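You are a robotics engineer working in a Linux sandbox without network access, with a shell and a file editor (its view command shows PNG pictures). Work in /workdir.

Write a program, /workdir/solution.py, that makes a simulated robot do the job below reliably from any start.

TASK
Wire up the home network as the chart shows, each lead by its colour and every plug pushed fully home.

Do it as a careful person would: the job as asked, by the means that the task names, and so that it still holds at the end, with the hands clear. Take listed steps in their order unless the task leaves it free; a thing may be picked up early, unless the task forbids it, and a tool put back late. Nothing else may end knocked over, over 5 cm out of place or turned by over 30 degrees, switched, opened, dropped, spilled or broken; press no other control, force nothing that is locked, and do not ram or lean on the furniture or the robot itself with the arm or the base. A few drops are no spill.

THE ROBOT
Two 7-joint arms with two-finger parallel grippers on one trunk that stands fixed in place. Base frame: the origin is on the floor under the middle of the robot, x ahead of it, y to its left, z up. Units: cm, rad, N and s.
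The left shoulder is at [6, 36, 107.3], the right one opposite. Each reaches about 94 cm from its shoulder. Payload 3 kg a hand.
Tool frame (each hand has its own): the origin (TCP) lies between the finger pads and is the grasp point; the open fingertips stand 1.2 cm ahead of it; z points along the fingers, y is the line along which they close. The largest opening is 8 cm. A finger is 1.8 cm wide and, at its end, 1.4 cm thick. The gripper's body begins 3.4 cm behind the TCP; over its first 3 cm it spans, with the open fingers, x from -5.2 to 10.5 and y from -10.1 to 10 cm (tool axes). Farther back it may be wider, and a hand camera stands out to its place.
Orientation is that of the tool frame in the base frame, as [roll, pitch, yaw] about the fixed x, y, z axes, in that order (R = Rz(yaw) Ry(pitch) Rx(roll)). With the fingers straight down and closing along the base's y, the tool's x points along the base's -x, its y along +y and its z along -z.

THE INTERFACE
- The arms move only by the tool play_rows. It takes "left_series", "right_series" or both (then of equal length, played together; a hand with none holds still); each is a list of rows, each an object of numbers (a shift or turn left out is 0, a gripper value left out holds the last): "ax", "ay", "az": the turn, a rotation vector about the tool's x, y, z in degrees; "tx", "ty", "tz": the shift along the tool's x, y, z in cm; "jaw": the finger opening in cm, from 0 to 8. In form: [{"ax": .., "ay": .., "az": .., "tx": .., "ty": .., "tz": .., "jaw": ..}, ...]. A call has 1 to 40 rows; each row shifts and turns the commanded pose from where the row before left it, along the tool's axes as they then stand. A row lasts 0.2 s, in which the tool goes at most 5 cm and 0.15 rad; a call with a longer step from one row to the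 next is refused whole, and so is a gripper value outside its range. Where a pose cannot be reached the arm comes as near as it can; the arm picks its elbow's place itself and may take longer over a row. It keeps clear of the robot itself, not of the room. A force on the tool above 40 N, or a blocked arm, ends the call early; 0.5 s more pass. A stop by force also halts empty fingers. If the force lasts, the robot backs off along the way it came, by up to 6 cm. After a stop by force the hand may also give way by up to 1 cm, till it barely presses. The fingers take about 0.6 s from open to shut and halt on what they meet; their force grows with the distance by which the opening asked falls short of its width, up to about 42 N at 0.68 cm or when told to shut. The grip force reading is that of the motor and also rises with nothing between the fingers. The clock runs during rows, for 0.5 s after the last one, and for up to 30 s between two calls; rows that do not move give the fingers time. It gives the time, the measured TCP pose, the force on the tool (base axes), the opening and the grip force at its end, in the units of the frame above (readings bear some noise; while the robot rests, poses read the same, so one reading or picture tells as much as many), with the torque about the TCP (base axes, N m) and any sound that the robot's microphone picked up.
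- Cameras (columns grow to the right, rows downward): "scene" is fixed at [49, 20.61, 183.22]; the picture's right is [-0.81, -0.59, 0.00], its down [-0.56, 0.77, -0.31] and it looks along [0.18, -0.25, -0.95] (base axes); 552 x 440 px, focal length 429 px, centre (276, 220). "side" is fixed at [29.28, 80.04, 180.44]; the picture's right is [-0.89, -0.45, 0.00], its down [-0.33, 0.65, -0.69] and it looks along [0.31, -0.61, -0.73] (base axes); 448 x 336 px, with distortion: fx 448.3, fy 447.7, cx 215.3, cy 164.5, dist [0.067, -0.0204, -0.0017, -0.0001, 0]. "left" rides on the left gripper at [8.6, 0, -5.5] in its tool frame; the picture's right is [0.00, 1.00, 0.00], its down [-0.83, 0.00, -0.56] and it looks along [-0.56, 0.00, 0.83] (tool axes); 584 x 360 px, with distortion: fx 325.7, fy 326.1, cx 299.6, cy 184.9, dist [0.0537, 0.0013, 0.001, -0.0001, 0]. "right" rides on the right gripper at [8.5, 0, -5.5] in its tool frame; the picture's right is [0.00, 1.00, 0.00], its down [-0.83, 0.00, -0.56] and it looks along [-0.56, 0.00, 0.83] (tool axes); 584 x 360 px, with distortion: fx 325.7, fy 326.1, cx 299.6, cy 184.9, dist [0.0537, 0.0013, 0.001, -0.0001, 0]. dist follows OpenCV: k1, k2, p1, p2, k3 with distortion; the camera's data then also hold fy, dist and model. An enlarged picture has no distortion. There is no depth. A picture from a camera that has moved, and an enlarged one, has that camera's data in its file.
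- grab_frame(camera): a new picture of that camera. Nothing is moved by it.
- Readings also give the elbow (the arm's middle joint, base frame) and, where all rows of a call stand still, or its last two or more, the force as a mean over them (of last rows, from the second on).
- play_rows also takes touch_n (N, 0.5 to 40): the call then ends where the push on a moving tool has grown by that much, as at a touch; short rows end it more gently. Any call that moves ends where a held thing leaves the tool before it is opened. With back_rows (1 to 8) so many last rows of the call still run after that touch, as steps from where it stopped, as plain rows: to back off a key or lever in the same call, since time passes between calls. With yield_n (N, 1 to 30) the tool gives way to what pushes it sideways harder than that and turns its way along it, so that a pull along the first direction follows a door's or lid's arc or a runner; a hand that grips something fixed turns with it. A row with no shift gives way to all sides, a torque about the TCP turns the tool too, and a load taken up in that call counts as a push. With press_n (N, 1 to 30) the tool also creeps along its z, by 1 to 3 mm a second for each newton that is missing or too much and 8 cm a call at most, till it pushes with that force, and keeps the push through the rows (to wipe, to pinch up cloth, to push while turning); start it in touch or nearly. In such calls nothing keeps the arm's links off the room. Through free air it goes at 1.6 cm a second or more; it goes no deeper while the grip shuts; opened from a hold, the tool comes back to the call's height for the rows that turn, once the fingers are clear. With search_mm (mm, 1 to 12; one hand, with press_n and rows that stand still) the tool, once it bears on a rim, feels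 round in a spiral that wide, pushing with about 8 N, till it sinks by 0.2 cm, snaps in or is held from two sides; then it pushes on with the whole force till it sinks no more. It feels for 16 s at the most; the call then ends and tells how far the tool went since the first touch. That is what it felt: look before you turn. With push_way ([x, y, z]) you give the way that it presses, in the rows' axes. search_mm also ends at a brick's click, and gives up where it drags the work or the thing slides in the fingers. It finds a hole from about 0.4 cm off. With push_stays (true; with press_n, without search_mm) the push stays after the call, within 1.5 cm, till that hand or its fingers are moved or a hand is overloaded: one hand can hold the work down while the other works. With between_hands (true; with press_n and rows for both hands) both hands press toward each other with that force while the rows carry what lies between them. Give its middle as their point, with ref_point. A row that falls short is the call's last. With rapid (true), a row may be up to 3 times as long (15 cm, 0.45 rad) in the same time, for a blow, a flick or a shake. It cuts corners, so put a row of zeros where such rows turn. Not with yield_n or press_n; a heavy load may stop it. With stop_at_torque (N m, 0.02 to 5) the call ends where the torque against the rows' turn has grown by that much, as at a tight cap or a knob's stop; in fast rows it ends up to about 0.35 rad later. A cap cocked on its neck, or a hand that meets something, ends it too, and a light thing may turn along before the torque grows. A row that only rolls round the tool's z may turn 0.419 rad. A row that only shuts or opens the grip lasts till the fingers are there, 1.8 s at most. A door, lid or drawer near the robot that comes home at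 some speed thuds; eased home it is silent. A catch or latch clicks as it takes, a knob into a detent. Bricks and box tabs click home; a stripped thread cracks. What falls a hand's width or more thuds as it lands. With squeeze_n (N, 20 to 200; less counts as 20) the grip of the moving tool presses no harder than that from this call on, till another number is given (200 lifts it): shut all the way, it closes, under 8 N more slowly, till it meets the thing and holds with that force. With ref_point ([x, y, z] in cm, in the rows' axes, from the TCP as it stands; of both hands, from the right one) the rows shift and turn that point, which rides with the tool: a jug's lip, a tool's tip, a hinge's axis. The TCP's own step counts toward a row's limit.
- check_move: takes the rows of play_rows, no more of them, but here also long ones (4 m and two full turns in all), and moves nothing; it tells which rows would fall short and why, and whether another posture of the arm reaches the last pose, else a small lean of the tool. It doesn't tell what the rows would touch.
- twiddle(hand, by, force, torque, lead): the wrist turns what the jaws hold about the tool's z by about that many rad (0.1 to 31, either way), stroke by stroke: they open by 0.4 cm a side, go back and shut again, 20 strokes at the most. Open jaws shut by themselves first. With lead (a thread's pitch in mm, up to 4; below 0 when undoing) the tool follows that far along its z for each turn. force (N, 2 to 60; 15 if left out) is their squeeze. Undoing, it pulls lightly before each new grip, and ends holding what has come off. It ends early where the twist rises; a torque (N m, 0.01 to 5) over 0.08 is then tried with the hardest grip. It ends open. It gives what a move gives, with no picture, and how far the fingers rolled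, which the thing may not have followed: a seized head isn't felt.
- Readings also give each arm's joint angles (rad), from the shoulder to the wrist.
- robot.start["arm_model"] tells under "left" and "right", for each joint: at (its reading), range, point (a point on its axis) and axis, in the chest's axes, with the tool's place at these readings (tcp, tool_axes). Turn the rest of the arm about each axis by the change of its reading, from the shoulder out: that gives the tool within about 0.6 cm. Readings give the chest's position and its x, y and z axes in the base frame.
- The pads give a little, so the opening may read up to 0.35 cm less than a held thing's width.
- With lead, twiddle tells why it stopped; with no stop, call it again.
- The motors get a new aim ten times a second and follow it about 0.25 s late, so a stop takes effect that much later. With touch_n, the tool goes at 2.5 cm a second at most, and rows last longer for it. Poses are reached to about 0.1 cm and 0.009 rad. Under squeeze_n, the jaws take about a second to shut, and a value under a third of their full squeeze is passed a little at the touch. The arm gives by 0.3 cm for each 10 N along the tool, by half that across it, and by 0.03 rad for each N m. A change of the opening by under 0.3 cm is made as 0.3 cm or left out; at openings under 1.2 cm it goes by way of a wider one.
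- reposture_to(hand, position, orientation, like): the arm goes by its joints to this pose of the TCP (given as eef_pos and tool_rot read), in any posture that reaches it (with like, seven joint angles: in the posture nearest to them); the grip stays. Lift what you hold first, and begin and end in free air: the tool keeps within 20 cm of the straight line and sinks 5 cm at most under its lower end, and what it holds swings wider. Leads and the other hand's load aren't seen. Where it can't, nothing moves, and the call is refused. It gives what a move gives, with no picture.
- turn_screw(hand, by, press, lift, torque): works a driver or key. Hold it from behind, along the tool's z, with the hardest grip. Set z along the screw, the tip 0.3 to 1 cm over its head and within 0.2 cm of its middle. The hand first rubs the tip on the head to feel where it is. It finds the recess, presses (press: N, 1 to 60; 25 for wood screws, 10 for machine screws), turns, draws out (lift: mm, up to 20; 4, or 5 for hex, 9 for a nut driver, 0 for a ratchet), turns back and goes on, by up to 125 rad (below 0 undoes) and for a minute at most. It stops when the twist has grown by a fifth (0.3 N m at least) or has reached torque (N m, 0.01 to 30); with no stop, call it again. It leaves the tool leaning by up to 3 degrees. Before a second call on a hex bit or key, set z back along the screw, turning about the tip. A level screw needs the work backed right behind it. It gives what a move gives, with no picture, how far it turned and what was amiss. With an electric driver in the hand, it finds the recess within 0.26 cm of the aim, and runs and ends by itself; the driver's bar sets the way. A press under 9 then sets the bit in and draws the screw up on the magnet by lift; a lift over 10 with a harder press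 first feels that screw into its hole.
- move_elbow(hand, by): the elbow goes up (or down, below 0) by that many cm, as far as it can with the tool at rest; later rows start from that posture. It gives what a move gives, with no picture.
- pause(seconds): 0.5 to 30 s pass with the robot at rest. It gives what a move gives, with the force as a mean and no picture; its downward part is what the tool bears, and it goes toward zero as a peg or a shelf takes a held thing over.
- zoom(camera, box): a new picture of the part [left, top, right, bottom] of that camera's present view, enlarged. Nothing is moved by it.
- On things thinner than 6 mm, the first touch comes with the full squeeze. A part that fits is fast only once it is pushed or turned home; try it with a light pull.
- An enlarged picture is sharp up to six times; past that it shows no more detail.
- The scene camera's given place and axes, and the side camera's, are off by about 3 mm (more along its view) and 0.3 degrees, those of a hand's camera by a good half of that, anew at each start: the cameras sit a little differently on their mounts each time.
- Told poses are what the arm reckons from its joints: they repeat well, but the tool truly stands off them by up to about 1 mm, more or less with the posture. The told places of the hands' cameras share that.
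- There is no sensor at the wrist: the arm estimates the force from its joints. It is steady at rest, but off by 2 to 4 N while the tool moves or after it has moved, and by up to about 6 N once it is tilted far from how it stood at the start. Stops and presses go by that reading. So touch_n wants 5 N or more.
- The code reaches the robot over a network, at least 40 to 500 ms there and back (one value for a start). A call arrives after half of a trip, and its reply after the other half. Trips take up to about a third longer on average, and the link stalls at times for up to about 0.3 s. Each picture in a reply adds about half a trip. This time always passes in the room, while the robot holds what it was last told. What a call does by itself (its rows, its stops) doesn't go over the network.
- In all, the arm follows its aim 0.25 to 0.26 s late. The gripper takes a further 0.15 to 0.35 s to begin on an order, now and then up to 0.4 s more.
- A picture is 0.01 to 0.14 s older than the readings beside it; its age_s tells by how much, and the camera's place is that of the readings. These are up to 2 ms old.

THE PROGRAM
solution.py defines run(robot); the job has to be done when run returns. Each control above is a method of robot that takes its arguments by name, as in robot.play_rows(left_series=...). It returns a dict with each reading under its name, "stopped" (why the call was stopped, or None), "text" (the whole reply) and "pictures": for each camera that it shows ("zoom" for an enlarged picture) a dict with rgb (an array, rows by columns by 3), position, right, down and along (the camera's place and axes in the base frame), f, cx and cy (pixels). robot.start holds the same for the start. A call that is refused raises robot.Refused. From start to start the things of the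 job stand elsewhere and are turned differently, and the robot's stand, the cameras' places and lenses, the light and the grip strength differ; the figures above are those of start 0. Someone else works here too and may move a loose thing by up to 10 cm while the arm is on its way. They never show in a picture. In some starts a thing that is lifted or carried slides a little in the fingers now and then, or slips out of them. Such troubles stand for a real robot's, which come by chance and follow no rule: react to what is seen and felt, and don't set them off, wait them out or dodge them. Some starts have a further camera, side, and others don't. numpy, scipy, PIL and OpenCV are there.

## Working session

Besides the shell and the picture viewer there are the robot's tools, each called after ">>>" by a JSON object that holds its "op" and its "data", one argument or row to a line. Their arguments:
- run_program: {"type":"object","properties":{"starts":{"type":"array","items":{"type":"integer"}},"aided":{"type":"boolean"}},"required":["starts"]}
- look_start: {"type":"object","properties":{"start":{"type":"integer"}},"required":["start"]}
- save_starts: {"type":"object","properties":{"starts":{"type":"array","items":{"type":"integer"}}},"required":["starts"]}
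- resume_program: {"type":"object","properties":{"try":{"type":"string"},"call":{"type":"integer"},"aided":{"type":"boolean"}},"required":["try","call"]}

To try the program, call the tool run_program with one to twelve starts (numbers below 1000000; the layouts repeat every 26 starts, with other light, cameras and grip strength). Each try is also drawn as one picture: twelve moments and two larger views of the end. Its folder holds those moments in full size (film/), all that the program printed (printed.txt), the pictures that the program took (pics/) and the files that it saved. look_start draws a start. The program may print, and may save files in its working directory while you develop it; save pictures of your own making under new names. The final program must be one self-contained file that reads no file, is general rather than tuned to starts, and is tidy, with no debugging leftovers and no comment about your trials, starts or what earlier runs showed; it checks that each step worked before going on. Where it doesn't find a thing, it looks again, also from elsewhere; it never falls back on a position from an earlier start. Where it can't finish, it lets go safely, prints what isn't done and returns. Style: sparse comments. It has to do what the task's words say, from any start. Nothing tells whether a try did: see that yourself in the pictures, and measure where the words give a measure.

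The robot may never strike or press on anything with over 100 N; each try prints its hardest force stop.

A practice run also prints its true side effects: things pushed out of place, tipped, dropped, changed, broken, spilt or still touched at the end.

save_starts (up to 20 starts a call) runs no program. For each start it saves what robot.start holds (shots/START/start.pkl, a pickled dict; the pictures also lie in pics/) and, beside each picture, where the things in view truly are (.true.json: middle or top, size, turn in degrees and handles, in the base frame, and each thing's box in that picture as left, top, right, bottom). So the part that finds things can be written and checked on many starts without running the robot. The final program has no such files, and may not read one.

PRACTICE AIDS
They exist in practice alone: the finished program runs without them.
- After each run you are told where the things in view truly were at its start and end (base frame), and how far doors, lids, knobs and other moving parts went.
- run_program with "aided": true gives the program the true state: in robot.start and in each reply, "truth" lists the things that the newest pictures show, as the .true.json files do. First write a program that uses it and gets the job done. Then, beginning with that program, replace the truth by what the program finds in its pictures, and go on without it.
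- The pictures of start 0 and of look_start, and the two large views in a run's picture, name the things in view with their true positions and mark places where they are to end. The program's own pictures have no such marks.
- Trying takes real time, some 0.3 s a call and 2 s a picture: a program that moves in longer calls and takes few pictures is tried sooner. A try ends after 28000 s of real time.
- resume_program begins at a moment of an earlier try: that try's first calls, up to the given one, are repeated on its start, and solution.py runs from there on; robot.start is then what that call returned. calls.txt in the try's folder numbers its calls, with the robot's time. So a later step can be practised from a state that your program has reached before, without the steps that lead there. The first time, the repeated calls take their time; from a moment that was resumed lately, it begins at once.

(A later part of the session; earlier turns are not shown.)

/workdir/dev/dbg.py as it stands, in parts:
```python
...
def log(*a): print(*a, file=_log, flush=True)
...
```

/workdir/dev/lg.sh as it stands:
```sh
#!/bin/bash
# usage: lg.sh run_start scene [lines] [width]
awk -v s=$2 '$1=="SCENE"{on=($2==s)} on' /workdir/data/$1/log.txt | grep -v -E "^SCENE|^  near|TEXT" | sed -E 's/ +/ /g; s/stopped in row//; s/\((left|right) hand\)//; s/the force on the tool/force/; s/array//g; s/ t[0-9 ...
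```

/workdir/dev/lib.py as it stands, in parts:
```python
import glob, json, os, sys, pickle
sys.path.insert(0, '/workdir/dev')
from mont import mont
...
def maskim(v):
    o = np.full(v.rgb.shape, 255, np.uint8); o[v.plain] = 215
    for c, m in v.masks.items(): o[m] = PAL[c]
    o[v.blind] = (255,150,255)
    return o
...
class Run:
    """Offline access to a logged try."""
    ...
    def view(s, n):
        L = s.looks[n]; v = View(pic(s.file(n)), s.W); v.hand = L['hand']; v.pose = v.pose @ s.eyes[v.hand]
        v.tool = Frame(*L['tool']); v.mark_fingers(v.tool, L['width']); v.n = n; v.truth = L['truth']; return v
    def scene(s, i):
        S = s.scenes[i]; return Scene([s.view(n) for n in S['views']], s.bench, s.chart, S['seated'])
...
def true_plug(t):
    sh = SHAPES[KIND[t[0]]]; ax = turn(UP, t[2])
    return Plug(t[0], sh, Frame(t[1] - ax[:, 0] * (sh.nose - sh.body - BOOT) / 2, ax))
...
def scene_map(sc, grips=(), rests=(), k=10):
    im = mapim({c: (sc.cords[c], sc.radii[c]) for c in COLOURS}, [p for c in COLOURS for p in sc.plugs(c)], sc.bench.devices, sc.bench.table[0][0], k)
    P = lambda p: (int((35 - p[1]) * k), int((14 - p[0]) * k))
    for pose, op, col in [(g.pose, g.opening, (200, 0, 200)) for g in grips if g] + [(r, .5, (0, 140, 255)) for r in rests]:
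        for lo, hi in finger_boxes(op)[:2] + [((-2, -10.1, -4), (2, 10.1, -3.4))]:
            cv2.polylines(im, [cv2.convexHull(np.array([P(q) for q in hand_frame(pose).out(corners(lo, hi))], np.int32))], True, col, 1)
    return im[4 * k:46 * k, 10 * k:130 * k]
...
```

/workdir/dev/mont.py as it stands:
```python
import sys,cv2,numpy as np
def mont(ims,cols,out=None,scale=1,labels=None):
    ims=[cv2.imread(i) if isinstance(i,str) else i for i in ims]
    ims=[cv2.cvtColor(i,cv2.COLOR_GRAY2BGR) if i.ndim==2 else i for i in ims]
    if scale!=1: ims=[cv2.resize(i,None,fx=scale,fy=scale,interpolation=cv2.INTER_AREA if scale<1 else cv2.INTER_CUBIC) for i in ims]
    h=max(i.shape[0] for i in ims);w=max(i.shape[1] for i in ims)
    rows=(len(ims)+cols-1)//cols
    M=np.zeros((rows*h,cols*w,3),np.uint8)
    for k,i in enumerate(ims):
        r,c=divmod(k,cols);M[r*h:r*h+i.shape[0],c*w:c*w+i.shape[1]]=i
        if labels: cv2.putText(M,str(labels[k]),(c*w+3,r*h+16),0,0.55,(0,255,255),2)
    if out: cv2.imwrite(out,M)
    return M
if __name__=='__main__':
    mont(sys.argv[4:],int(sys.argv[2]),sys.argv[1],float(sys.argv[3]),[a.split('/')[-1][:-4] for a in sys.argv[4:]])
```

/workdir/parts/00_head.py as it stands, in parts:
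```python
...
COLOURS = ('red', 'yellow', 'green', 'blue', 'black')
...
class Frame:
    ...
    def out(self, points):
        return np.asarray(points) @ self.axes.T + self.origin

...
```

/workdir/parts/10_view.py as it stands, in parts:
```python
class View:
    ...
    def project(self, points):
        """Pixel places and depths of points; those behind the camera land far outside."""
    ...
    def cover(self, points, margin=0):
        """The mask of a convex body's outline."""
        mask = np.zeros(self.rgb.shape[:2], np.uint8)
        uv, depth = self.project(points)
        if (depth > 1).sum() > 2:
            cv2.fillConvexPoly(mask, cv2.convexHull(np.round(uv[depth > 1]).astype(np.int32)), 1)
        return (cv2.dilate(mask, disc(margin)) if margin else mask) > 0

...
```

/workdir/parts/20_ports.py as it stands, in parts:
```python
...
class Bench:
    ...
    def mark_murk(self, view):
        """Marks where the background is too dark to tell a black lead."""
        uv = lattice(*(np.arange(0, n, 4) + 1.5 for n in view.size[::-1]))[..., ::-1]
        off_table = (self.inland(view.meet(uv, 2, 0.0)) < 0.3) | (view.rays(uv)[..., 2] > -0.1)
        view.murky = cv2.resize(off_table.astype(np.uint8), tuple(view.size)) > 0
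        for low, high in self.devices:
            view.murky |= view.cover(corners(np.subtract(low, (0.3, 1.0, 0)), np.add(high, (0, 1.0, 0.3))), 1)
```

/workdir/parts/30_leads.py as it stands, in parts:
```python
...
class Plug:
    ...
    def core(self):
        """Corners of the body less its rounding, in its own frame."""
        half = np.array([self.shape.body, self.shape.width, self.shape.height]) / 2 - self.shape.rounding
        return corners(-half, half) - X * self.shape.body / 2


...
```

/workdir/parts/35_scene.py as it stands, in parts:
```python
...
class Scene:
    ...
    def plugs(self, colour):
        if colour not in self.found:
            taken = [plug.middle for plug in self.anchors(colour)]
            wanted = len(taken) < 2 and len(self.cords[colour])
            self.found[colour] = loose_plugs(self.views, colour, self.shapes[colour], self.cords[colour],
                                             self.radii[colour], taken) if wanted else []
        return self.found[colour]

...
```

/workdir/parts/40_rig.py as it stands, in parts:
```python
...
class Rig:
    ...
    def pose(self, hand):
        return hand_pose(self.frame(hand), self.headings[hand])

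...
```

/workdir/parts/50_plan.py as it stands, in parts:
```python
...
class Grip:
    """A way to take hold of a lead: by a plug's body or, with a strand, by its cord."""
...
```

View /workdir/v/a.png

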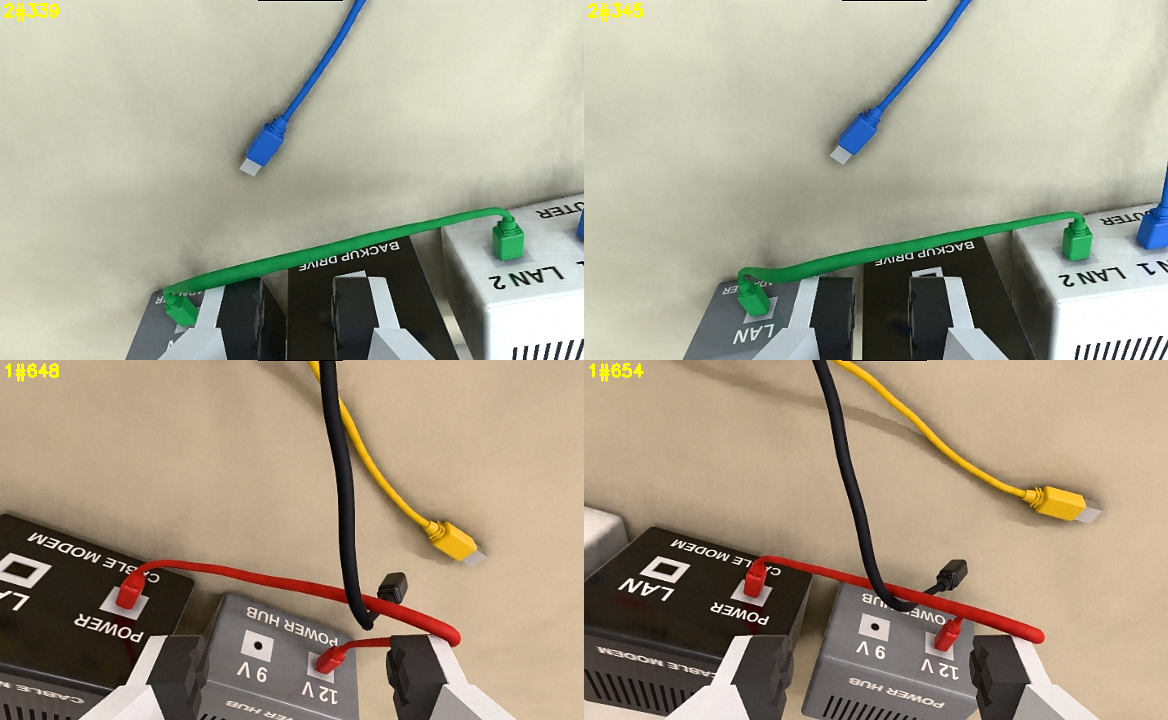

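```bash
cd /workdir; cat > dev/maps2.py <<'E'
"""Maps of logged scenes with the logged grip and rest. usage: cols run:scene,scene ..."""
import sys,re; sys.path.insert(0,'/workdir/dev')
from lib import *
ims=[];lab=[]
for a in sys.argv[2:]:
    d,ns=a.split(':'); R=Run('data/'+d); txt=open(R.d+'/log.txt').read()
    for i in map(int,ns.split(',')):
        part=txt[txt.index('SCENE %d '%i):]; m=re.search(r'CONFIRM (\w+) (\w+) .*?\[(.*?)\] open([\d.]+)',part[:part.find('TAKE')+1]); gr=[];rest=[]
        if m:
            gr=[Grip(0,'',np.r_[np.fromstring(m[3],sep=' '),0],float(m[4]),'',0)]
            if m[2]!='direct': rest=[np.fromstring(re.search(r'REST \[(.*?)\]',part)[1],sep=' ')]
        im=scene_map(R.scene(i),gr,rest,8); ims.append(im[:, 60:860]); lab.append(f'{d[9:]}:{i}')
mont(ims,int(sys.argv[1]),'/workdir/v/a.png',1,lab)
E
python3 dev/maps2.py 2 011_start1:27,30,32,41 011_start6:31,41 011_start21:14,17; dev/lg.sh 011_start1 27 20 120 | grep -A3 REST; dev/lg.sh 011_start1 32 20 130 | grep -B4 TAKE
```

```text
 REST [-16. -9.02 2.97 78.86 5. 0. ]
 #413 l 20 [-16. -9. 2.91 78.64 4.98 0.03] w 0.29 F [ 0. 0. -0.] pop q0.6,0.6,-0.3
 #414 l 1 [-16. -9. 2.91 78.93 4.98 -0.03] w 2.18 F [ 0. 0. -0.] q0.6,0.6,-0.3
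 #415 l 10 [-16.18 -9.89 15.03 78.93 0.17 -0.32] w 2.18 F [ 1. -0. -0.] q0.6,0.4,-0.4
 CONFIRM black pinch port4 left cost10.4 [-15.4 -28.3 2. -34.2 5. ] open1.6 behind6.4 flip0
 #462 l 18 [-15.48 -28.32 4.24 -34.24 5.1 -0.03] w 1.61 F [-0. -1. 1.] q0.7,0.7,-0.2
 #463 l 6 [-15.44 -28.36 1.98 -34.24 5.1 -0.03] w 1.61 F [-0. 1. 2.] {'touch_n': 8} q0.7,0.8,-0.2
 #464 l 1 [-15.45 -28.37 1.98 -34.24 5.1 -0.03] w 0.0 F [-0. 1. 2.] q0.7,0.8,-0.2
 TAKE False
```

View /workdir/v/a.png

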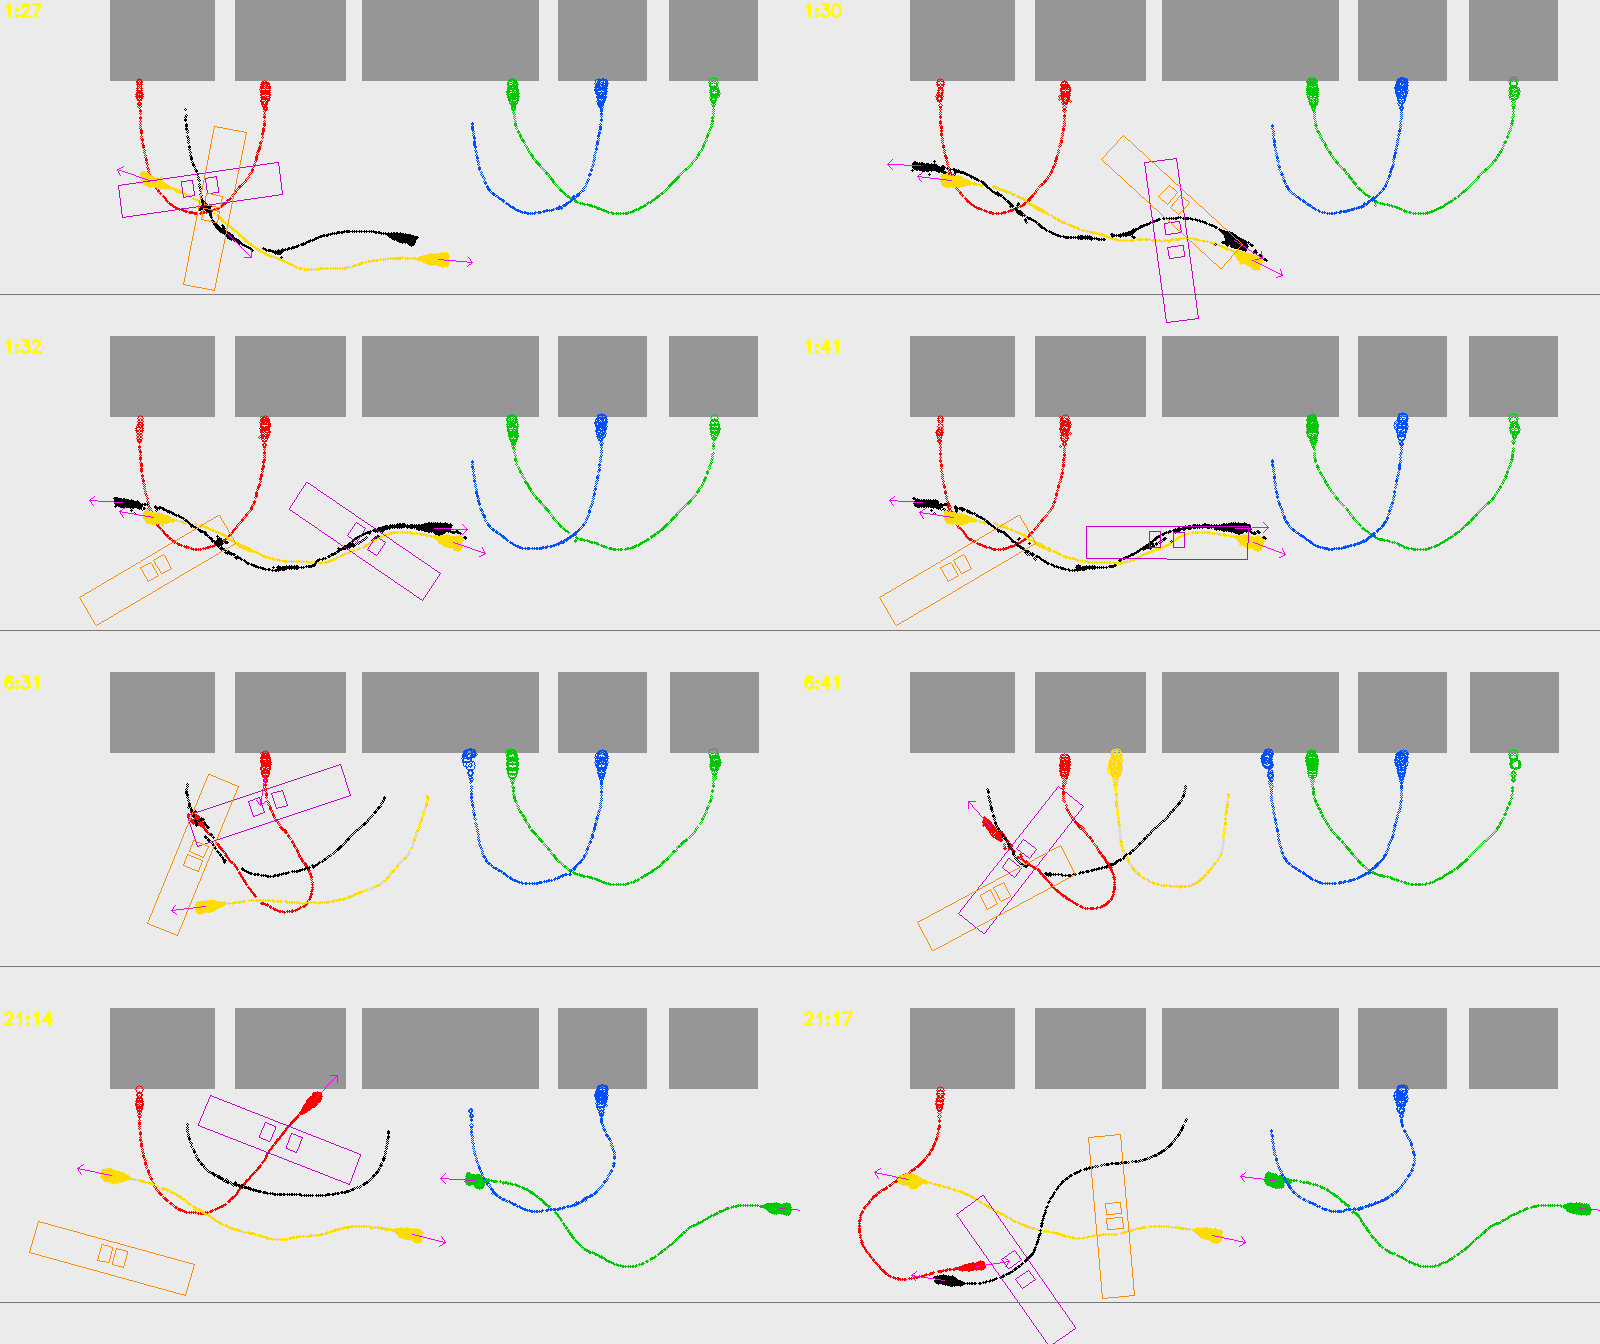

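```bash
cd /workdir; python3 - <<'E'
import sys; sys.path.insert(0,'/workdir/dev')
from lib import *
R=Run('data/011_start1'); ims=[]
for i in (27,32):
    sc=R.scene(i)
    for v in (sc.views[0],sc.views[2]):
        c=v.project(np.array([-17,-18,.5]))[0].astype(int); x,y=max(c[0]-170,0),max(c[1]-70,0)
        ims+= [cv2.resize(a[y:y+140,x:x+340],None,fx=2.4,fy=2.4,interpolation=cv2.INTER_NEAREST) for a in (v.rgb[...,::-1].astype(np.uint8),maskim(v))]
    print([(p.middle,round(p.heading),round(p.misfit,3)) for p in sc.plugs('black')])
mont(ims[:2]+ims[4:6],2,'/workdir/v/a.png')
# colour of the true black plug and of shadows
for s in (1,2,3,4,5,6,7,8,9,10,11,21):
    R=Run(f'data/011_start{s}'); o=[]
    for v in [R.view(n) for n in R.scenes[0]['views'][:2]]:
        flat=cv2.GaussianBlur(v.rgb,(0,0),.5)/v.tint; light=flat.max(2)/np.maximum(v.value,1e-3); g=flat.mean(2)/np.maximum(light,1); br=(flat[...,2]+2)/(flat[...,0]+2)
        R.bench.mark_murk(v); m=np.zeros(g.shape,bool); sh=m.copy()
        for t in v.truth:
            p=true_plug(t); cov=v.cover(p.pose.out(p.core()))
            if t[0]=='black': m|=cov
            else: sh|=v.cover(p.pose.out(p.core()),12)
        col=cv2.dilate(np.any([v.masks[c] for c in COLOURS[:4]],0).astype(np.uint8),np.ones((3,3),np.uint8))>0
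        sh&=~col&~v.murky&~v.blind&(g<.55); m&=~v.blind
        if m.sum()>20 and sh.sum()>5: o.append('K g%.2f/%.2f br%.2f | S g%.2f br%.2f'%(np.median(g[m]),np.percentile(g[m],85),np.median(br[m]),np.percentile(g[sh],5),np.median(br[sh])))
    print(s,v.tint,o)
E
```

```text
[(array([-19.24, -10.97,   0.68]), -134, np.float64(0.037))]
[(array([-10.83,   2.15,   0.33]), 86, np.float64(0.045)), (array([-14.07, -36.81,   0.74]), -92, np.float64(0.064))]
1 [1.09 1.02 0.89] ['K g0.24/0.34 br1.13 | S g0.41 br0.81', 'K g0.29/0.48 br1.18 | S g0.41 br0.80']
2 [1.04 1.03 0.93] ['K g0.18/0.21 br1.33 | S g0.37 br0.92', 'K g0.23/0.33 br1.26 | S g0.21 br0.93']
3 [1.09 1.05 0.86] ['K g0.16/0.23 br0.78 | S g0.39 br0.80', 'K g0.20/0.28 br0.92 | S g0.48 br1.02']
4 [1.08 1.03 0.88] ['K g0.26/0.31 br1.21 | S g0.49 br0.97', 'K g0.37/0.40 br1.23 | S g0.44 br0.99']
5 [1.14 1.04 0.82] ['K g0.21/0.28 br0.79 | S g0.43 br0.73', 'K g0.29/0.33 br1.01 | S g0.45 br0.84']
6 [1.11 1.03 0.86] ['K g0.17/0.25 br1.12 | S g0.50 br0.91', 'K g0.19/0.33 br1.03 | S g0.47 br0.98']
7 [1.09 1.03 0.88] ['K g0.22/0.32 br1.19 | S g0.21 br0.94', 'K g0.33/0.36 br1.22 | S g0.47 br0.97']
8 [1.11 1.02 0.87] ['K g0.24/0.31 br0.99 | S g0.46 br1.00', 'K g0.24/0.34 br1.06 | S g0.48 br1.06']
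9 [1.13 1.02 0.85] ['K g0.18/0.27 br1.00 | S g0.12 br0.88', 'K g0.25/0.40 br1.07 | S g0.46 br1.04']
10 [1.11 1.04 0.85] ['K g0.19/0.29 br0.94 | S g0.51 br0.94', 'K g0.21/0.31 br0.99 | S g0.35 br0.89']
11 [1.12 1.03 0.85] ['K g0.27/0.57 br1.10 | S g0.44 br0.87', 'K g0.27/0.31 br1.19 | S g0.44 br0.89']
21 [1.08 1.04 0.88] ['K g0.15/0.27 br1.39 | S g0.47 br0.88', 'K g0.18/0.24 br1.34 | S g0.46 br0.94']
```

View /workdir/v/a.png

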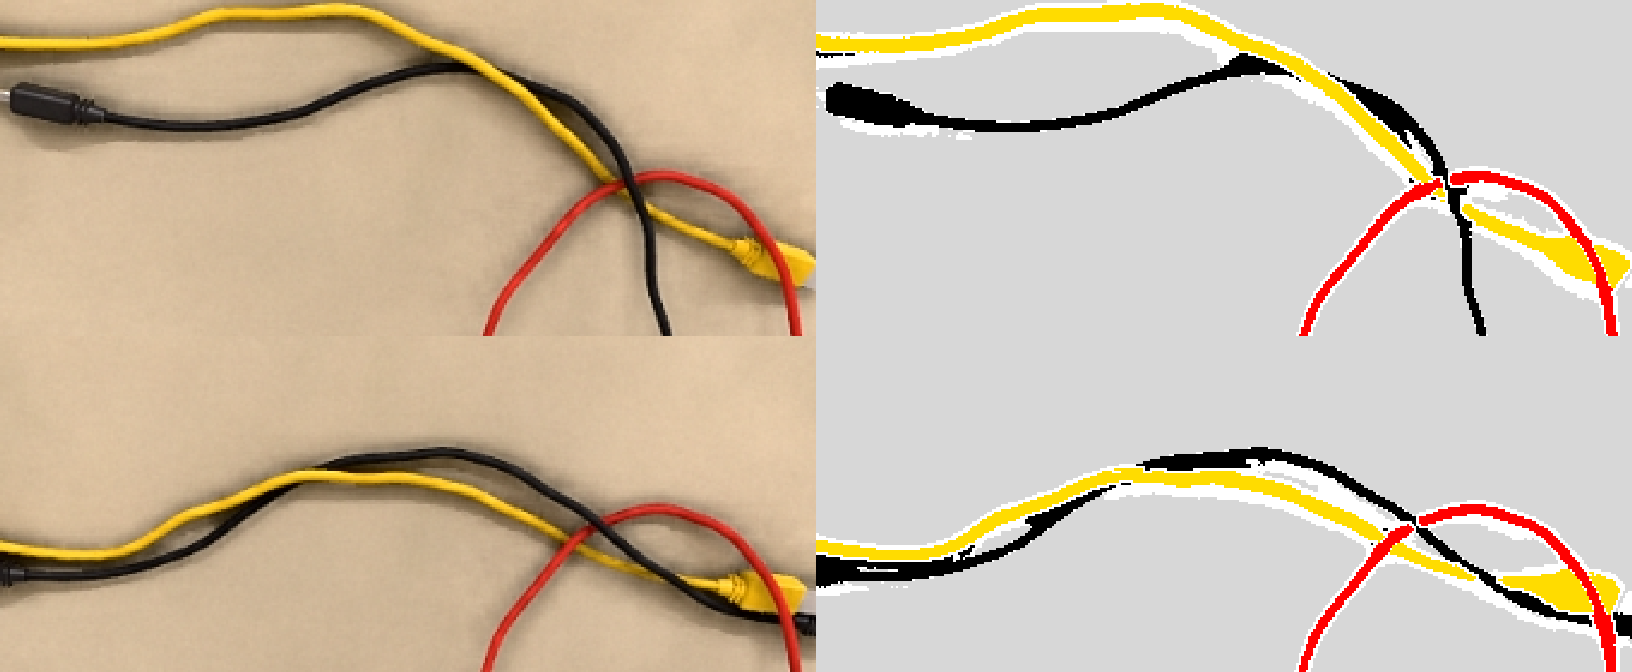

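```bash
cd /workdir; ls; wc -l parts/*.py; cat parts/00_head.py parts/10_view.py parts/20_ports.py
```

```text
data
dev
parts
pics
runs
shots
solution.py
start0
v
  166 parts/00_head.py
  121 parts/10_view.py
  174 parts/20_ports.py
   38 parts/25_chart.py
  192 parts/30_leads.py
   95 parts/35_scene.py
   96 parts/40_rig.py
  178 parts/50_plan.py
  252 parts/60_job.py
 1312 total
"""Wires up the home network: reads the chart, finds ports and leads, and plugs each lead in.

Lengths are in cm. After the survey all poses are in the row frame: its origin is on the table under
the leftmost port, x points into the devices, y to the left and z up.
"""
import itertools
from dataclasses import dataclass

import cv2
import numpy as np
from scipy import ndimage
from scipy.optimize import least_squares
from scipy.sparse.csgraph import connected_components, dijkstra
from scipy.spatial import cKDTree
from scipy.spatial.transform import Rotation

HANDS = ('left', 'right')
SIDES = {'left': 1, 'right': -1}
COLOURS = ('red', 'yellow', 'green', 'blue', 'black')
X, Y, UP = np.eye(3)
DOWN = np.diag([-1.0, 1.0, -1.0])

# Hue from and to, least saturation, and least brightness beside the table's.
SHADES = {'red': (-40, 20, 0.5, 0), 'yellow': (28, 75, 0.5, 0.55), 'green': (100, 175, 0.5, 0), 'blue': (200, 260, 0.58, 0.5)}

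PORT_HEIGHT = 4.2
SLOT = (1.3, 0.9)
CORD_RADIUS = 0.25
CORD_LENGTH = 33.0
BOOT = 1.2

# The hand in its tool frame: body, the case on its front, wrist and camera.
HAND_BOXES = (((-2, -10.1, -11), (2, 10.1, -3.4)), ((-5.2, -1.8, -8.1), (-2, 1.8, -4.5)))
WRIST_BOX = ((-4.6, -4.6, -20), (4.6, 4.6, -11))
CAMERA_CORNERS = np.array([(x, y, z) for x, z in ((5, -6.5), (7.5, -6.25), (9.5, -4.95), (10.8, -6.9)) for y in (-1.2, 0, 1.2)])
WRIST_LENGTH = 21.0
TIP_GAP = 0.12

# What it costs to lay a lead down again instead of plugging it in at once.
DETOUR = 4.0

# From left to right: name, kinds of its ports, case beyond the outer ports, height.
DEVICES = (
    ('power hub', ('power', 'power'), 3.7, 7.6),
    ('cable modem', ('power', 'lan'), 3.7, 9.6),
    ('mesh router', ('power', 'lan', 'lan', 'lan'), 3.2, 7.6),
    ('backup drive', ('lan',), 5.5, 11.6),
    ('phone adapter', ('lan',), 5.5, 7.6),
)
DEVICE_DEPTH = 13.0
PORT_KINDS = [kind for device in DEVICES for kind in device[1]]


@dataclass(frozen=True)
class Shape:
    """A plug's measures. Its own frame starts at the front of the body, with x toward the nose."""
    width: float
    height: float
    body: float
    nose: float
    rounding: float


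SHAPES = {'lan': Shape(1.5, 1.2, 2.6, 1.2, 0.2), 'power': Shape(1.2, 1.2, 2.4, 1.0, 0.2)}


class Stuck(Exception):
    """The job can't be carried on."""


def unit(v):
    return v / np.linalg.norm(v, axis=-1, keepdims=True)


def turn(axis, degrees):
    return Rotation.from_rotvec(np.radians(degrees) * axis).as_matrix()


def along(heading):
    return np.array([np.cos(np.radians(heading)), np.sin(np.radians(heading)), 0.0])


def heading_of(v):
    return np.degrees(np.arctan2(v[..., 1], v[..., 0]))


def wrap(degrees):
    return (degrees + 180) % 360 - 180


def hand_axes(poses):
    """Tool axes of poses (x, y, z, heading, tilt, roll): fingers down, leaning forward by tilt, the camera behind."""
    return Rotation.from_euler('ZYX', np.asarray(poses)[..., 3:] * (1, -1, 1), degrees=True).as_matrix() @ DOWN


def hand_frame(pose):
    return Frame(pose[:3], hand_axes(pose))


def hand_pose(frame, near_heading):
    heading, pitch, roll = Rotation.from_matrix(frame.axes @ DOWN).as_euler('ZYX', degrees=True)
    return np.r_[frame.origin, near_heading + wrap(heading - near_heading), -pitch, roll]


def changed(pose, **values):
    return np.array([values.get(name, old) for name, old in zip(('x', 'y', 'z', 'heading', 'tilt', 'roll'), pose)], float)


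def finger_boxes(opening):
    """The fingers in the tool frame, from the pads up."""
    gap = opening / 2
    sections = ((-0.9, 1.2, 0.9, 1.4), (-1.6, -0.9, 1.0, 2.1), (-3.4, -1.6, 1.05, 2.6))
    return [((-half, min(side * gap, side * (gap + thick)), back), (half, max(side * gap, side * (gap + thick)), front))
            for back, front, half, thick in sections for side in (-1, 1)]


def lattice(*axes):
    return np.stack(np.meshgrid(*axes, indexing='ij'), -1)


def corners(low, high):
    return lattice(*zip(low, high)).reshape(-1, 3)


def box_distance(points, low, high):
    """Signed distance from a box, in the box's axes."""
    beyond = np.maximum(np.subtract(low, points), np.subtract(points, high))
    return np.linalg.norm(np.maximum(beyond, 0), axis=-1) + np.minimum(beyond.max(-1), 0)


def disc(radius):
    size = 2 * max(1, int(round(radius))) + 1
    return cv2.getStructuringElement(cv2.MORPH_ELLIPSE, (size, size))


def sample(image, uv, outside=0.0):
    """Bilinear values of an image at pixel places of any shape."""
    flat = uv.reshape(-1, 2).astype(np.float32)
    padded = np.concatenate([flat, np.zeros((512 - len(flat) % 512, 2), np.float32)]).reshape(-1, 512, 2)
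    values = cv2.remap(image, padded, None, cv2.INTER_LINEAR, borderValue=(outside,) * 3)
    return values.reshape((-1,) + image.shape[2:])[:len(flat)].reshape(uv.shape[:-1] + image.shape[2:])


class Frame:
    """A rigid frame, given in its parent's coordinates."""

    def __init__(self, origin=(0, 0, 0), axes=np.eye(3)):
        self.origin = np.array(origin, float)
        self.axes = np.array(axes, float)

    def out(self, points):
        return np.asarray(points) @ self.axes.T + self.origin

    def into(self, points):
        return (np.asarray(points) - self.origin) @ self.axes

    def __matmul__(self, child):
        return Frame(self.out(child.origin), self.axes @ child.axes)

    def inverse(self):
        return Frame(-self.origin @ self.axes, self.axes.T)

    def shifted(self, by):
        return Frame(self.origin + by, self.axes)


class View:
    """A picture with its camera model and the masks of the leads' colours."""

    def __init__(self, picture, world, tint=None):
        self.rgb = np.asarray(picture['rgb'], np.float32)
        axes = Rotation.from_matrix(np.array([picture[k] for k in ('right', 'down', 'along')]).T).as_matrix()
        self.pose = world.inverse() @ Frame(picture['position'], axes)
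        self.focal = np.array([picture['f'], picture.get('fy', picture['f'])])
        self.centre = np.array([picture['cx'], picture['cy']]) - 0.5
        self.dist = np.array(picture.get('dist', np.zeros(5)), float)
        self.size = np.array(self.rgb.shape[1::-1])
        self.tint = self.main_tint() if tint is None else tint
        self.masks = self.classify()
        self.blind = np.zeros(self.rgb.shape[:2], bool)
        self.murky = self.blind.copy()
        self.depths = {}

    def main_tint(self):
        """The commonest colour among the brighter pixels, which is the table's."""
        pixels = cv2.blur(self.rgb, (5, 5))[::4, ::4].reshape(-1, 3) + 1
        pixels = pixels[(pixels.mean(1) > 0.5 * np.median(pixels)) & (pixels.max(1) < 254)]
        chroma = np.log(pixels[:, ::2] / pixels[:, 1:2])
        tree = cKDTree(chroma)
        mode = chroma[::10][np.argmax(tree.query_ball_point(chroma[::10], 0.035, return_length=True))]
        tint = np.median(pixels[tree.query_ball_point(mode, 0.05)], 0)
        return tint / tint.mean()

    def classify(self):
        flat = cv2.GaussianBlur(self.rgb, (0, 0), 0.5) / self.tint.astype(np.float32)
        high, low = flat.max(2), flat.min(2)
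        saturation = (high - low) / (high + 8)
        hue = cv2.cvtColor(flat / 400, cv2.COLOR_RGB2HSV)[..., 0]
        grey = flat.mean(2)
        self.plain = (saturation < 0.11) & (grey > 0.45 * np.percentile(grey, 70))
        weight = cv2.resize(self.plain.astype(np.float32), None, fx=0.125, fy=0.125, interpolation=cv2.INTER_AREA)
        total = cv2.resize(grey * self.plain, None, fx=0.125, fy=0.125, interpolation=cv2.INTER_AREA)
        total, weight = (sum(k * cv2.GaussianBlur(a, (0, 0), s) for k, s in ((1, 2), (0.01, 20))) for a in (total, weight))
        light = cv2.resize((total + 1e-6 * np.median(grey)) / (weight + 1e-6), tuple(self.size))
        self.value = high / light
        chroma = high - low
        masks = {}
        for colour, (first, last, least_saturation, least_value) in SHADES.items():
            fitting = ((hue - first) % 360 < last - first) & (self.value > least_value)
            vivid = fitting & (saturation > least_saturation) & (chroma > 0.22 * light)
            nearby = cv2.dilate(cv2.blur(chroma * vivid, (3, 3)), np.ones((31, 31), np.uint8))
            sheen = fitting & (saturation > 0.25) & (chroma > 0.7 * nearby) & (nearby > 0.22 * light)
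            masks[colour] = vivid | sheen
        coloured = cv2.dilate(np.any(list(masks.values()), 0).astype(np.uint8), np.ones((3, 3), np.uint8))
        bluish = flat[..., 2] > 1.15 * flat[..., 0]
        masks['black'] = (grey < np.where(bluish, 0.65, 0.42) * light) & (chroma < 0.3 * light) & (coloured == 0)
        return masks

    def project(self, points):
        """Pixel places and depths of points; those behind the camera land far outside."""
        local = self.pose.into(points)
        depth = local[..., 2]
        x, y = (np.clip(local[..., k] / np.maximum(depth, 1e-3), -3, 3) for k in (0, 1))
        if self.dist.any():
            k1, k2, p1, p2, k3 = self.dist[:5]
            r2 = np.minimum(x * x + y * y, 2)
            gain = 1 + r2 * (k1 + r2 * (k2 + r2 * k3))
            x, y = (x * gain + 2 * p1 * x * y + p2 * (r2 + 2 * x * x),
                    y * gain + 2 * p2 * x * y + p1 * (r2 + 2 * y * y))
        return np.stack([x, y], -1) * self.focal + self.centre, depth

    def rays(self, uv):
        ideal = (np.asarray(uv, float) - self.centre) / self.focal
        flat = ideal.reshape(-1, 1, 2)
        if self.dist.any() and len(flat):
            flat = cv2.undistortPoints(flat, np.eye(3), self.dist)
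        local = np.concatenate([flat.reshape(ideal.shape), np.ones(ideal.shape[:-1] + (1,))], -1)
        return local @ self.pose.axes.T

    def meet(self, uv, axis, level):
        """Where the pixels' rays meet the plane at that level of an axis."""
        rays = self.rays(uv)
        return self.pose.origin + rays * ((level - self.pose.origin[axis]) / rays[..., axis])[..., None]

    def shows(self, uv, margin=1):
        return np.all((uv >= margin) & (uv <= self.size - 1 - margin), -1)

    def cover(self, points, margin=0):
        """The mask of a convex body's outline."""
        mask = np.zeros(self.rgb.shape[:2], np.uint8)
        uv, depth = self.project(points)
        if (depth > 1).sum() > 2:
            cv2.fillConvexPoly(mask, cv2.convexHull(np.round(uv[depth > 1]).astype(np.int32)), 1)
        return (cv2.dilate(mask, disc(margin)) if margin else mask) > 0

    def mark_fingers(self, tool, opening):
        self.blind[:4] = True
        for box in finger_boxes(opening):
            self.blind |= self.cover(tool.out(corners(*box)), 6)

    def unknown(self, colour):
        return self.blind | self.murky if colour == 'black' else self.blind

    def depth_map(self, colour):
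        """Signed distance in pixels into a lead's mask, bridged where other cords cross it, and where that is unsure."""
        if colour not in self.depths:
            scale = self.focal[0] / self.pose.origin[2]
            own = (self.masks[colour] & ~self.unknown(colour)).astype(np.uint8)
            others = np.any([m for c, m in self.masks.items() if c != colour], 0) & ~self.murky
            others |= np.any([self.masks[c] for c in COLOURS[:4] if c != colour], 0)
            others = cv2.dilate(others.astype(np.uint8), disc(2))
            own = cv2.morphologyEx(own, cv2.MORPH_CLOSE, disc(1))
            own |= cv2.morphologyEx(own, cv2.MORPH_CLOSE, disc(0.55 * scale)) & others
            own = ndimage.binary_fill_holes(own) & (cv2.morphologyEx(own, cv2.MORPH_CLOSE, disc(0.3 * scale)) > 0)
            inner, outer = (cv2.distanceTransform(m.astype(np.uint8), cv2.DIST_L2, 0) for m in (own, ~own))
            signed = cv2.GaussianBlur(np.where(own, inner - 0.5, 0.5 - np.minimum(outer, 500)), (0, 0), 0.6)
            self.depths[colour] = signed, self.unknown(colour).astype(np.float32), (others & ~own).astype(np.float32)
        return self.depths[colour]

    def inside(self, colour, points):
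        """How deep points lie in a lead's outline in cm, whether they can be seen, and whether a cord hides them."""
        signed, unknown, others = self.depth_map(colour)
        uv, depth = self.project(points)
        seen = (sample(unknown, uv, 1.0) < 0.1) & (depth > 1)
        return sample(signed, uv, -20.0) * depth / self.focal[0], seen, sample(others, uv) > 0.5


def lead_area(views):
    """How far ahead the coloured leads lie, and the level at which all pictures show them in the same place."""
    levels = np.arange(40.0, min(view.pose.origin[2] for view in views) - 10, 0.25)
    places, votes = [], []
    for (a, b), colour in itertools.product(itertools.permutations(views, 2), COLOURS[:4]):
        uv = np.argwhere(a.masks[colour])[::4, ::-1]
        if len(uv):
            places.append(a.meet(uv, 2, levels[:, None]))
            votes.append(sample(cv2.GaussianBlur(b.masks[colour].astype(np.float32), (0, 0), 2), b.project(places[-1])[0]))
    if not votes:
        raise Stuck('no leads are in sight')
    places, votes = np.concatenate(places, 1), np.concatenate(votes, 1)
    best = np.argmax(votes.sum(1))
    agreed = places[best, votes[best] > 0.3 * votes[best].max()]
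    return np.median(np.unique(np.round(agreed), axis=0)[:, 0]), levels[best] - 0.5


def port_response(view, centres, kind, across):
    """How clearly the picture shows a dark hole in an even, bright plate at each of the centres."""
    grey = cv2.GaussianBlur(view.rgb.mean(2), (0, 0), 0.4) + 12
    rim = [(a * 0.95, b * 0.72) for a in (-1, -0.5, 0, 0.5, 1) for b in (-1, 0, 1) if abs(a) == 1 or b]
    hole = [(0, 0)]
    (hole if kind == 'lan' else rim).extend([(-0.4, 0), (0.4, 0)] if kind == 'lan' else [(-0.62, 0), (0.62, 0)])
    uv = view.project(centres)[0]
    step_across, step_up = (view.project(centres + d)[0] - uv for d in (across, UP))
    rim, hole = ([sample(grey, uv + a * step_across + b * step_up) for a, b in part] for part in (rim, hole))
    return np.clip((np.min(rim, 0) - np.max(hole, 0)) / (np.max(rim, 0) + 1), 0, 1)


def port_spots(view, level):
    """Likely ports, as places at the given level with their kind and score."""
    eye = view.pose.origin
    centres = lattice(eye[0] + np.arange(10, 55, 0.1), eye[1] + np.arange(-35, 35, 0.1), [level])[:, :, 0]
    scores = np.array([port_response(view, centres, kind, Y) for kind in SHAPES])
    best = cv2.GaussianBlur(scores.max(0), (0, 0), 1.2)
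    peaks = np.argwhere((best == ndimage.maximum_filter(best, 25)) & (best > 0.15))
    return [(centres[i, j], list(SHAPES)[np.argmax(scores[:, i, j])], best[i, j]) for i, j in peaks]


def port_outline(kind):
    """Points on the hole's edge, across and up, with their outward normals."""
    if kind == 'power':
        normals = np.array([along(a)[:2] for a in range(0, 360, 20)])
        return 0.34 * normals, normals
    spread = np.linspace(-0.6, 0.6, 5)
    pairs = [((s, t), (s, 0)) for s in (-1, 1) for t in spread] + [((t, s), (0, s)) for s in (-1, 1) for t in spread]
    points, normals = np.array(pairs).transpose(1, 0, 2)
    return points * SLOT / 2, normals


def centre_port(view, centre, kind, across):
    """Moves a port's centre within the face till the picture is symmetric about it."""
    points, normals = port_outline(kind)
    plane = np.array([across, UP])
    grey = cv2.GaussianBlur(view.rgb.mean(2), (0, 0), 0.5)
    reach = np.linspace(-0.3, 0.3, 13)[:, None, None]
    for _ in range(6):
        profiles = sample(grey, view.project(centre + (points + reach * normals) @ plane)[0])
        dark, bright = np.percentile(profiles[0], 30), np.median(profiles[-1])
        edges = 0.6 * np.clip((bright - profiles) / max(bright - dark, 1), 0, 1).mean(0)
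        shift = np.linalg.lstsq(np.c_[normals, np.ones(len(normals))], edges, rcond=None)[0][:2]
        centre = centre + shift @ plane
    return centre


def triangulate(sights):
    """The point nearest to all (eye, point) lines of sight."""
    squash = [np.eye(3) - np.outer(unit(p - eye), unit(p - eye)) for eye, p in sights]
    return np.linalg.lstsq(sum(squash), sum(m @ eye for m, (eye, _) in zip(squash, sights)), rcond=None)[0]


def ports_at(views, level):
    """The ports from left to right, or None if they aren't all seen in a row near that level."""
    spots = [(view, *spot) for view in views for spot in port_spots(view, level)]
    groups = []
    for spot in sorted(spots, key=lambda s: -s[3]):
        near = [g for g in groups if np.all(np.abs(g[0][1] - spot[1]) < (2.0, 1.5, 1))]
        if not near:
            groups.append([spot])
        elif all(spot[0] is not other[0] for other in near[0]):
            near[0].append(spot)
    groups = [g for g in groups if len(g) > 1]
    if len(groups) < len(PORT_KINDS):
        return None
    places = np.array([np.mean([s[1] for s in g], 0) for g in groups])
    weights = np.array([sum(s[3] for s in g) for g in groups])
    lines = [np.linalg.norm(np.cross(places - a, unit(b - a)), axis=1) < 1 for a, b in itertools.combinations(places, 2)]
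    in_line = max(lines, key=lambda line: weights[line].sum())
    chosen = sorted(np.argsort(-weights * in_line)[:len(PORT_KINDS)], key=lambda i: -places[i, 1])
    kinds = [max(SHAPES, key=lambda k: sum(s[3] for s in groups[i] if s[2] == k)) for i in chosen]
    if kinds != PORT_KINDS or not in_line[chosen].all() or np.diff(places[chosen, 1]).max() > -3.5:
        return None
    across = unit(places[chosen[0]] - places[chosen[-1]])
    return np.array([triangulate([(s[0].pose.origin, centre_port(s[0], s[1], kind, across)) for s in groups[i]])
                     for i, kind in zip(chosen, kinds)])


def find_ports(views, table):
    for offset in (0, 0.7, -0.7, 1.4, -1.4):
        ports = ports_at(views, table + PORT_HEIGHT + offset)
        if ports is not None:
            return ports_at(views, np.median(ports[:, 2]))
    return None


def calibrate(views, ports):
    """Fits a level row of ports, and how each hand's camera sits, to all sightings.

    Gives the row frame, the ports in it and each camera's correction.
    """
    across = unit(ports[0] - ports[-1])
    sights = []
    for view, (index, kind) in itertools.product(views, enumerate(PORT_KINDS)):
        centre = centre_port(view, ports[index], kind, across)
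        if np.linalg.norm(centre - ports[index]) < 0.7 and port_response(view, centre, kind, across) > 0.15:
            sights.append((view, index, unit(view.pose.into(centre))))

    def unpack(v):
        row = Frame(ports[0] - PORT_HEIGHT * UP + v[:3], turn(UP, heading_of(across) - 90 + v[3]))
        places = np.outer(np.r_[0, v[4:13] + (ports[1:] - ports[0]) @ across], Y) + PORT_HEIGHT * UP
        eyes = {hand: Frame(e[:3], Rotation.from_rotvec(e[3:], degrees=True).as_matrix())
                for hand, e in zip(HANDS, v[13:].reshape(2, 6))}
        return row, places, eyes

    def errors(v):
        row, places, eyes = unpack(v)
        misses = [np.cross(ray, (view.pose @ eyes[view.hand]).into(row.out(places[index]))) for view, index, ray in sights]
        return np.r_[np.ravel(misses) / 0.08, v[13:] / 0.17, v[:13] / 5]

    return unpack(least_squares(errors, np.zeros(25), loss='soft_l1').x)


def table_end(views, line, way, limit):
    """How far from a line on the table its colour ends in the given direction."""
    spans = np.arange(0, limit, 0.25)
    grid = line + spans[:, None, None] * way
    changes = []
    for view in views:
        uv = view.project(grid)[0]
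        shown = sample(view.blind.astype(np.float32), uv, 1.0) < 0.1
        colours = np.ma.array(np.log(sample(view.rgb, uv) + 10), mask=np.repeat(~shown[..., None], 3, -1))
        change = np.linalg.norm(np.ma.median(colours[4:] - colours[:-4], 1).filled(0), axis=1)
        changes.append(np.ma.array(change, mask=(shown[4:] & shown[:-4]).mean(1) < 0.25))
    ended = np.ma.mean(np.ma.array(changes), 0).filled(0) > 0.2
    return spans[3 + np.argmax(ended)] if ended.any() else limit


class Bench:
    """What stands fixed: the ports, the devices' cases and the table's outline."""

    def __init__(self, ports, views):
        self.ports = ports
        self.middle = (ports[0] + ports[-1]) / 2 * Y
        self.devices, first = [], 0
        for _, kinds, overhang, height in DEVICES:
            left, right = ports[first, 1], ports[first + len(kinds) - 1, 1]
            self.devices.append(((0, right - overhang, 0), (DEVICE_DEPTH, left + overhang, height)))
            first += len(kinds)
        front = 10 + table_end(views, np.linspace(ports[0], ports[-1], 150) * Y - 10 * X, -X, 30)
        left, right = (port[1] + side * (8 + table_end(views, np.linspace(-front * X, -X, 60) + (port[1] + 8 * side) * Y, side * Y, 22))
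                       for port, side in ((ports[0], 1), (ports[-1], -1)))
        self.table = ((-front, right), (DEVICE_DEPTH, left))

    def inland(self, points):
        """How far points lie inside the table's outline."""
        return -box_distance(np.asarray(points)[..., :2], *self.table)

    def mark_murk(self, view):
        """Marks where the background is too dark to tell a black lead."""
        uv = lattice(*(np.arange(0, n, 4) + 1.5 for n in view.size[::-1]))[..., ::-1]
        off_table = (self.inland(view.meet(uv, 2, 0.0)) < 0.3) | (view.rays(uv)[..., 2] > -0.1)
        view.murky = cv2.resize(off_table.astype(np.uint8), tuple(view.size)) > 0
        for low, high in self.devices:
            view.murky |= view.cover(corners(np.subtract(low, (0.3, 1.0, 0)), np.add(high, (0, 1.0, 0.3))), 1)
```

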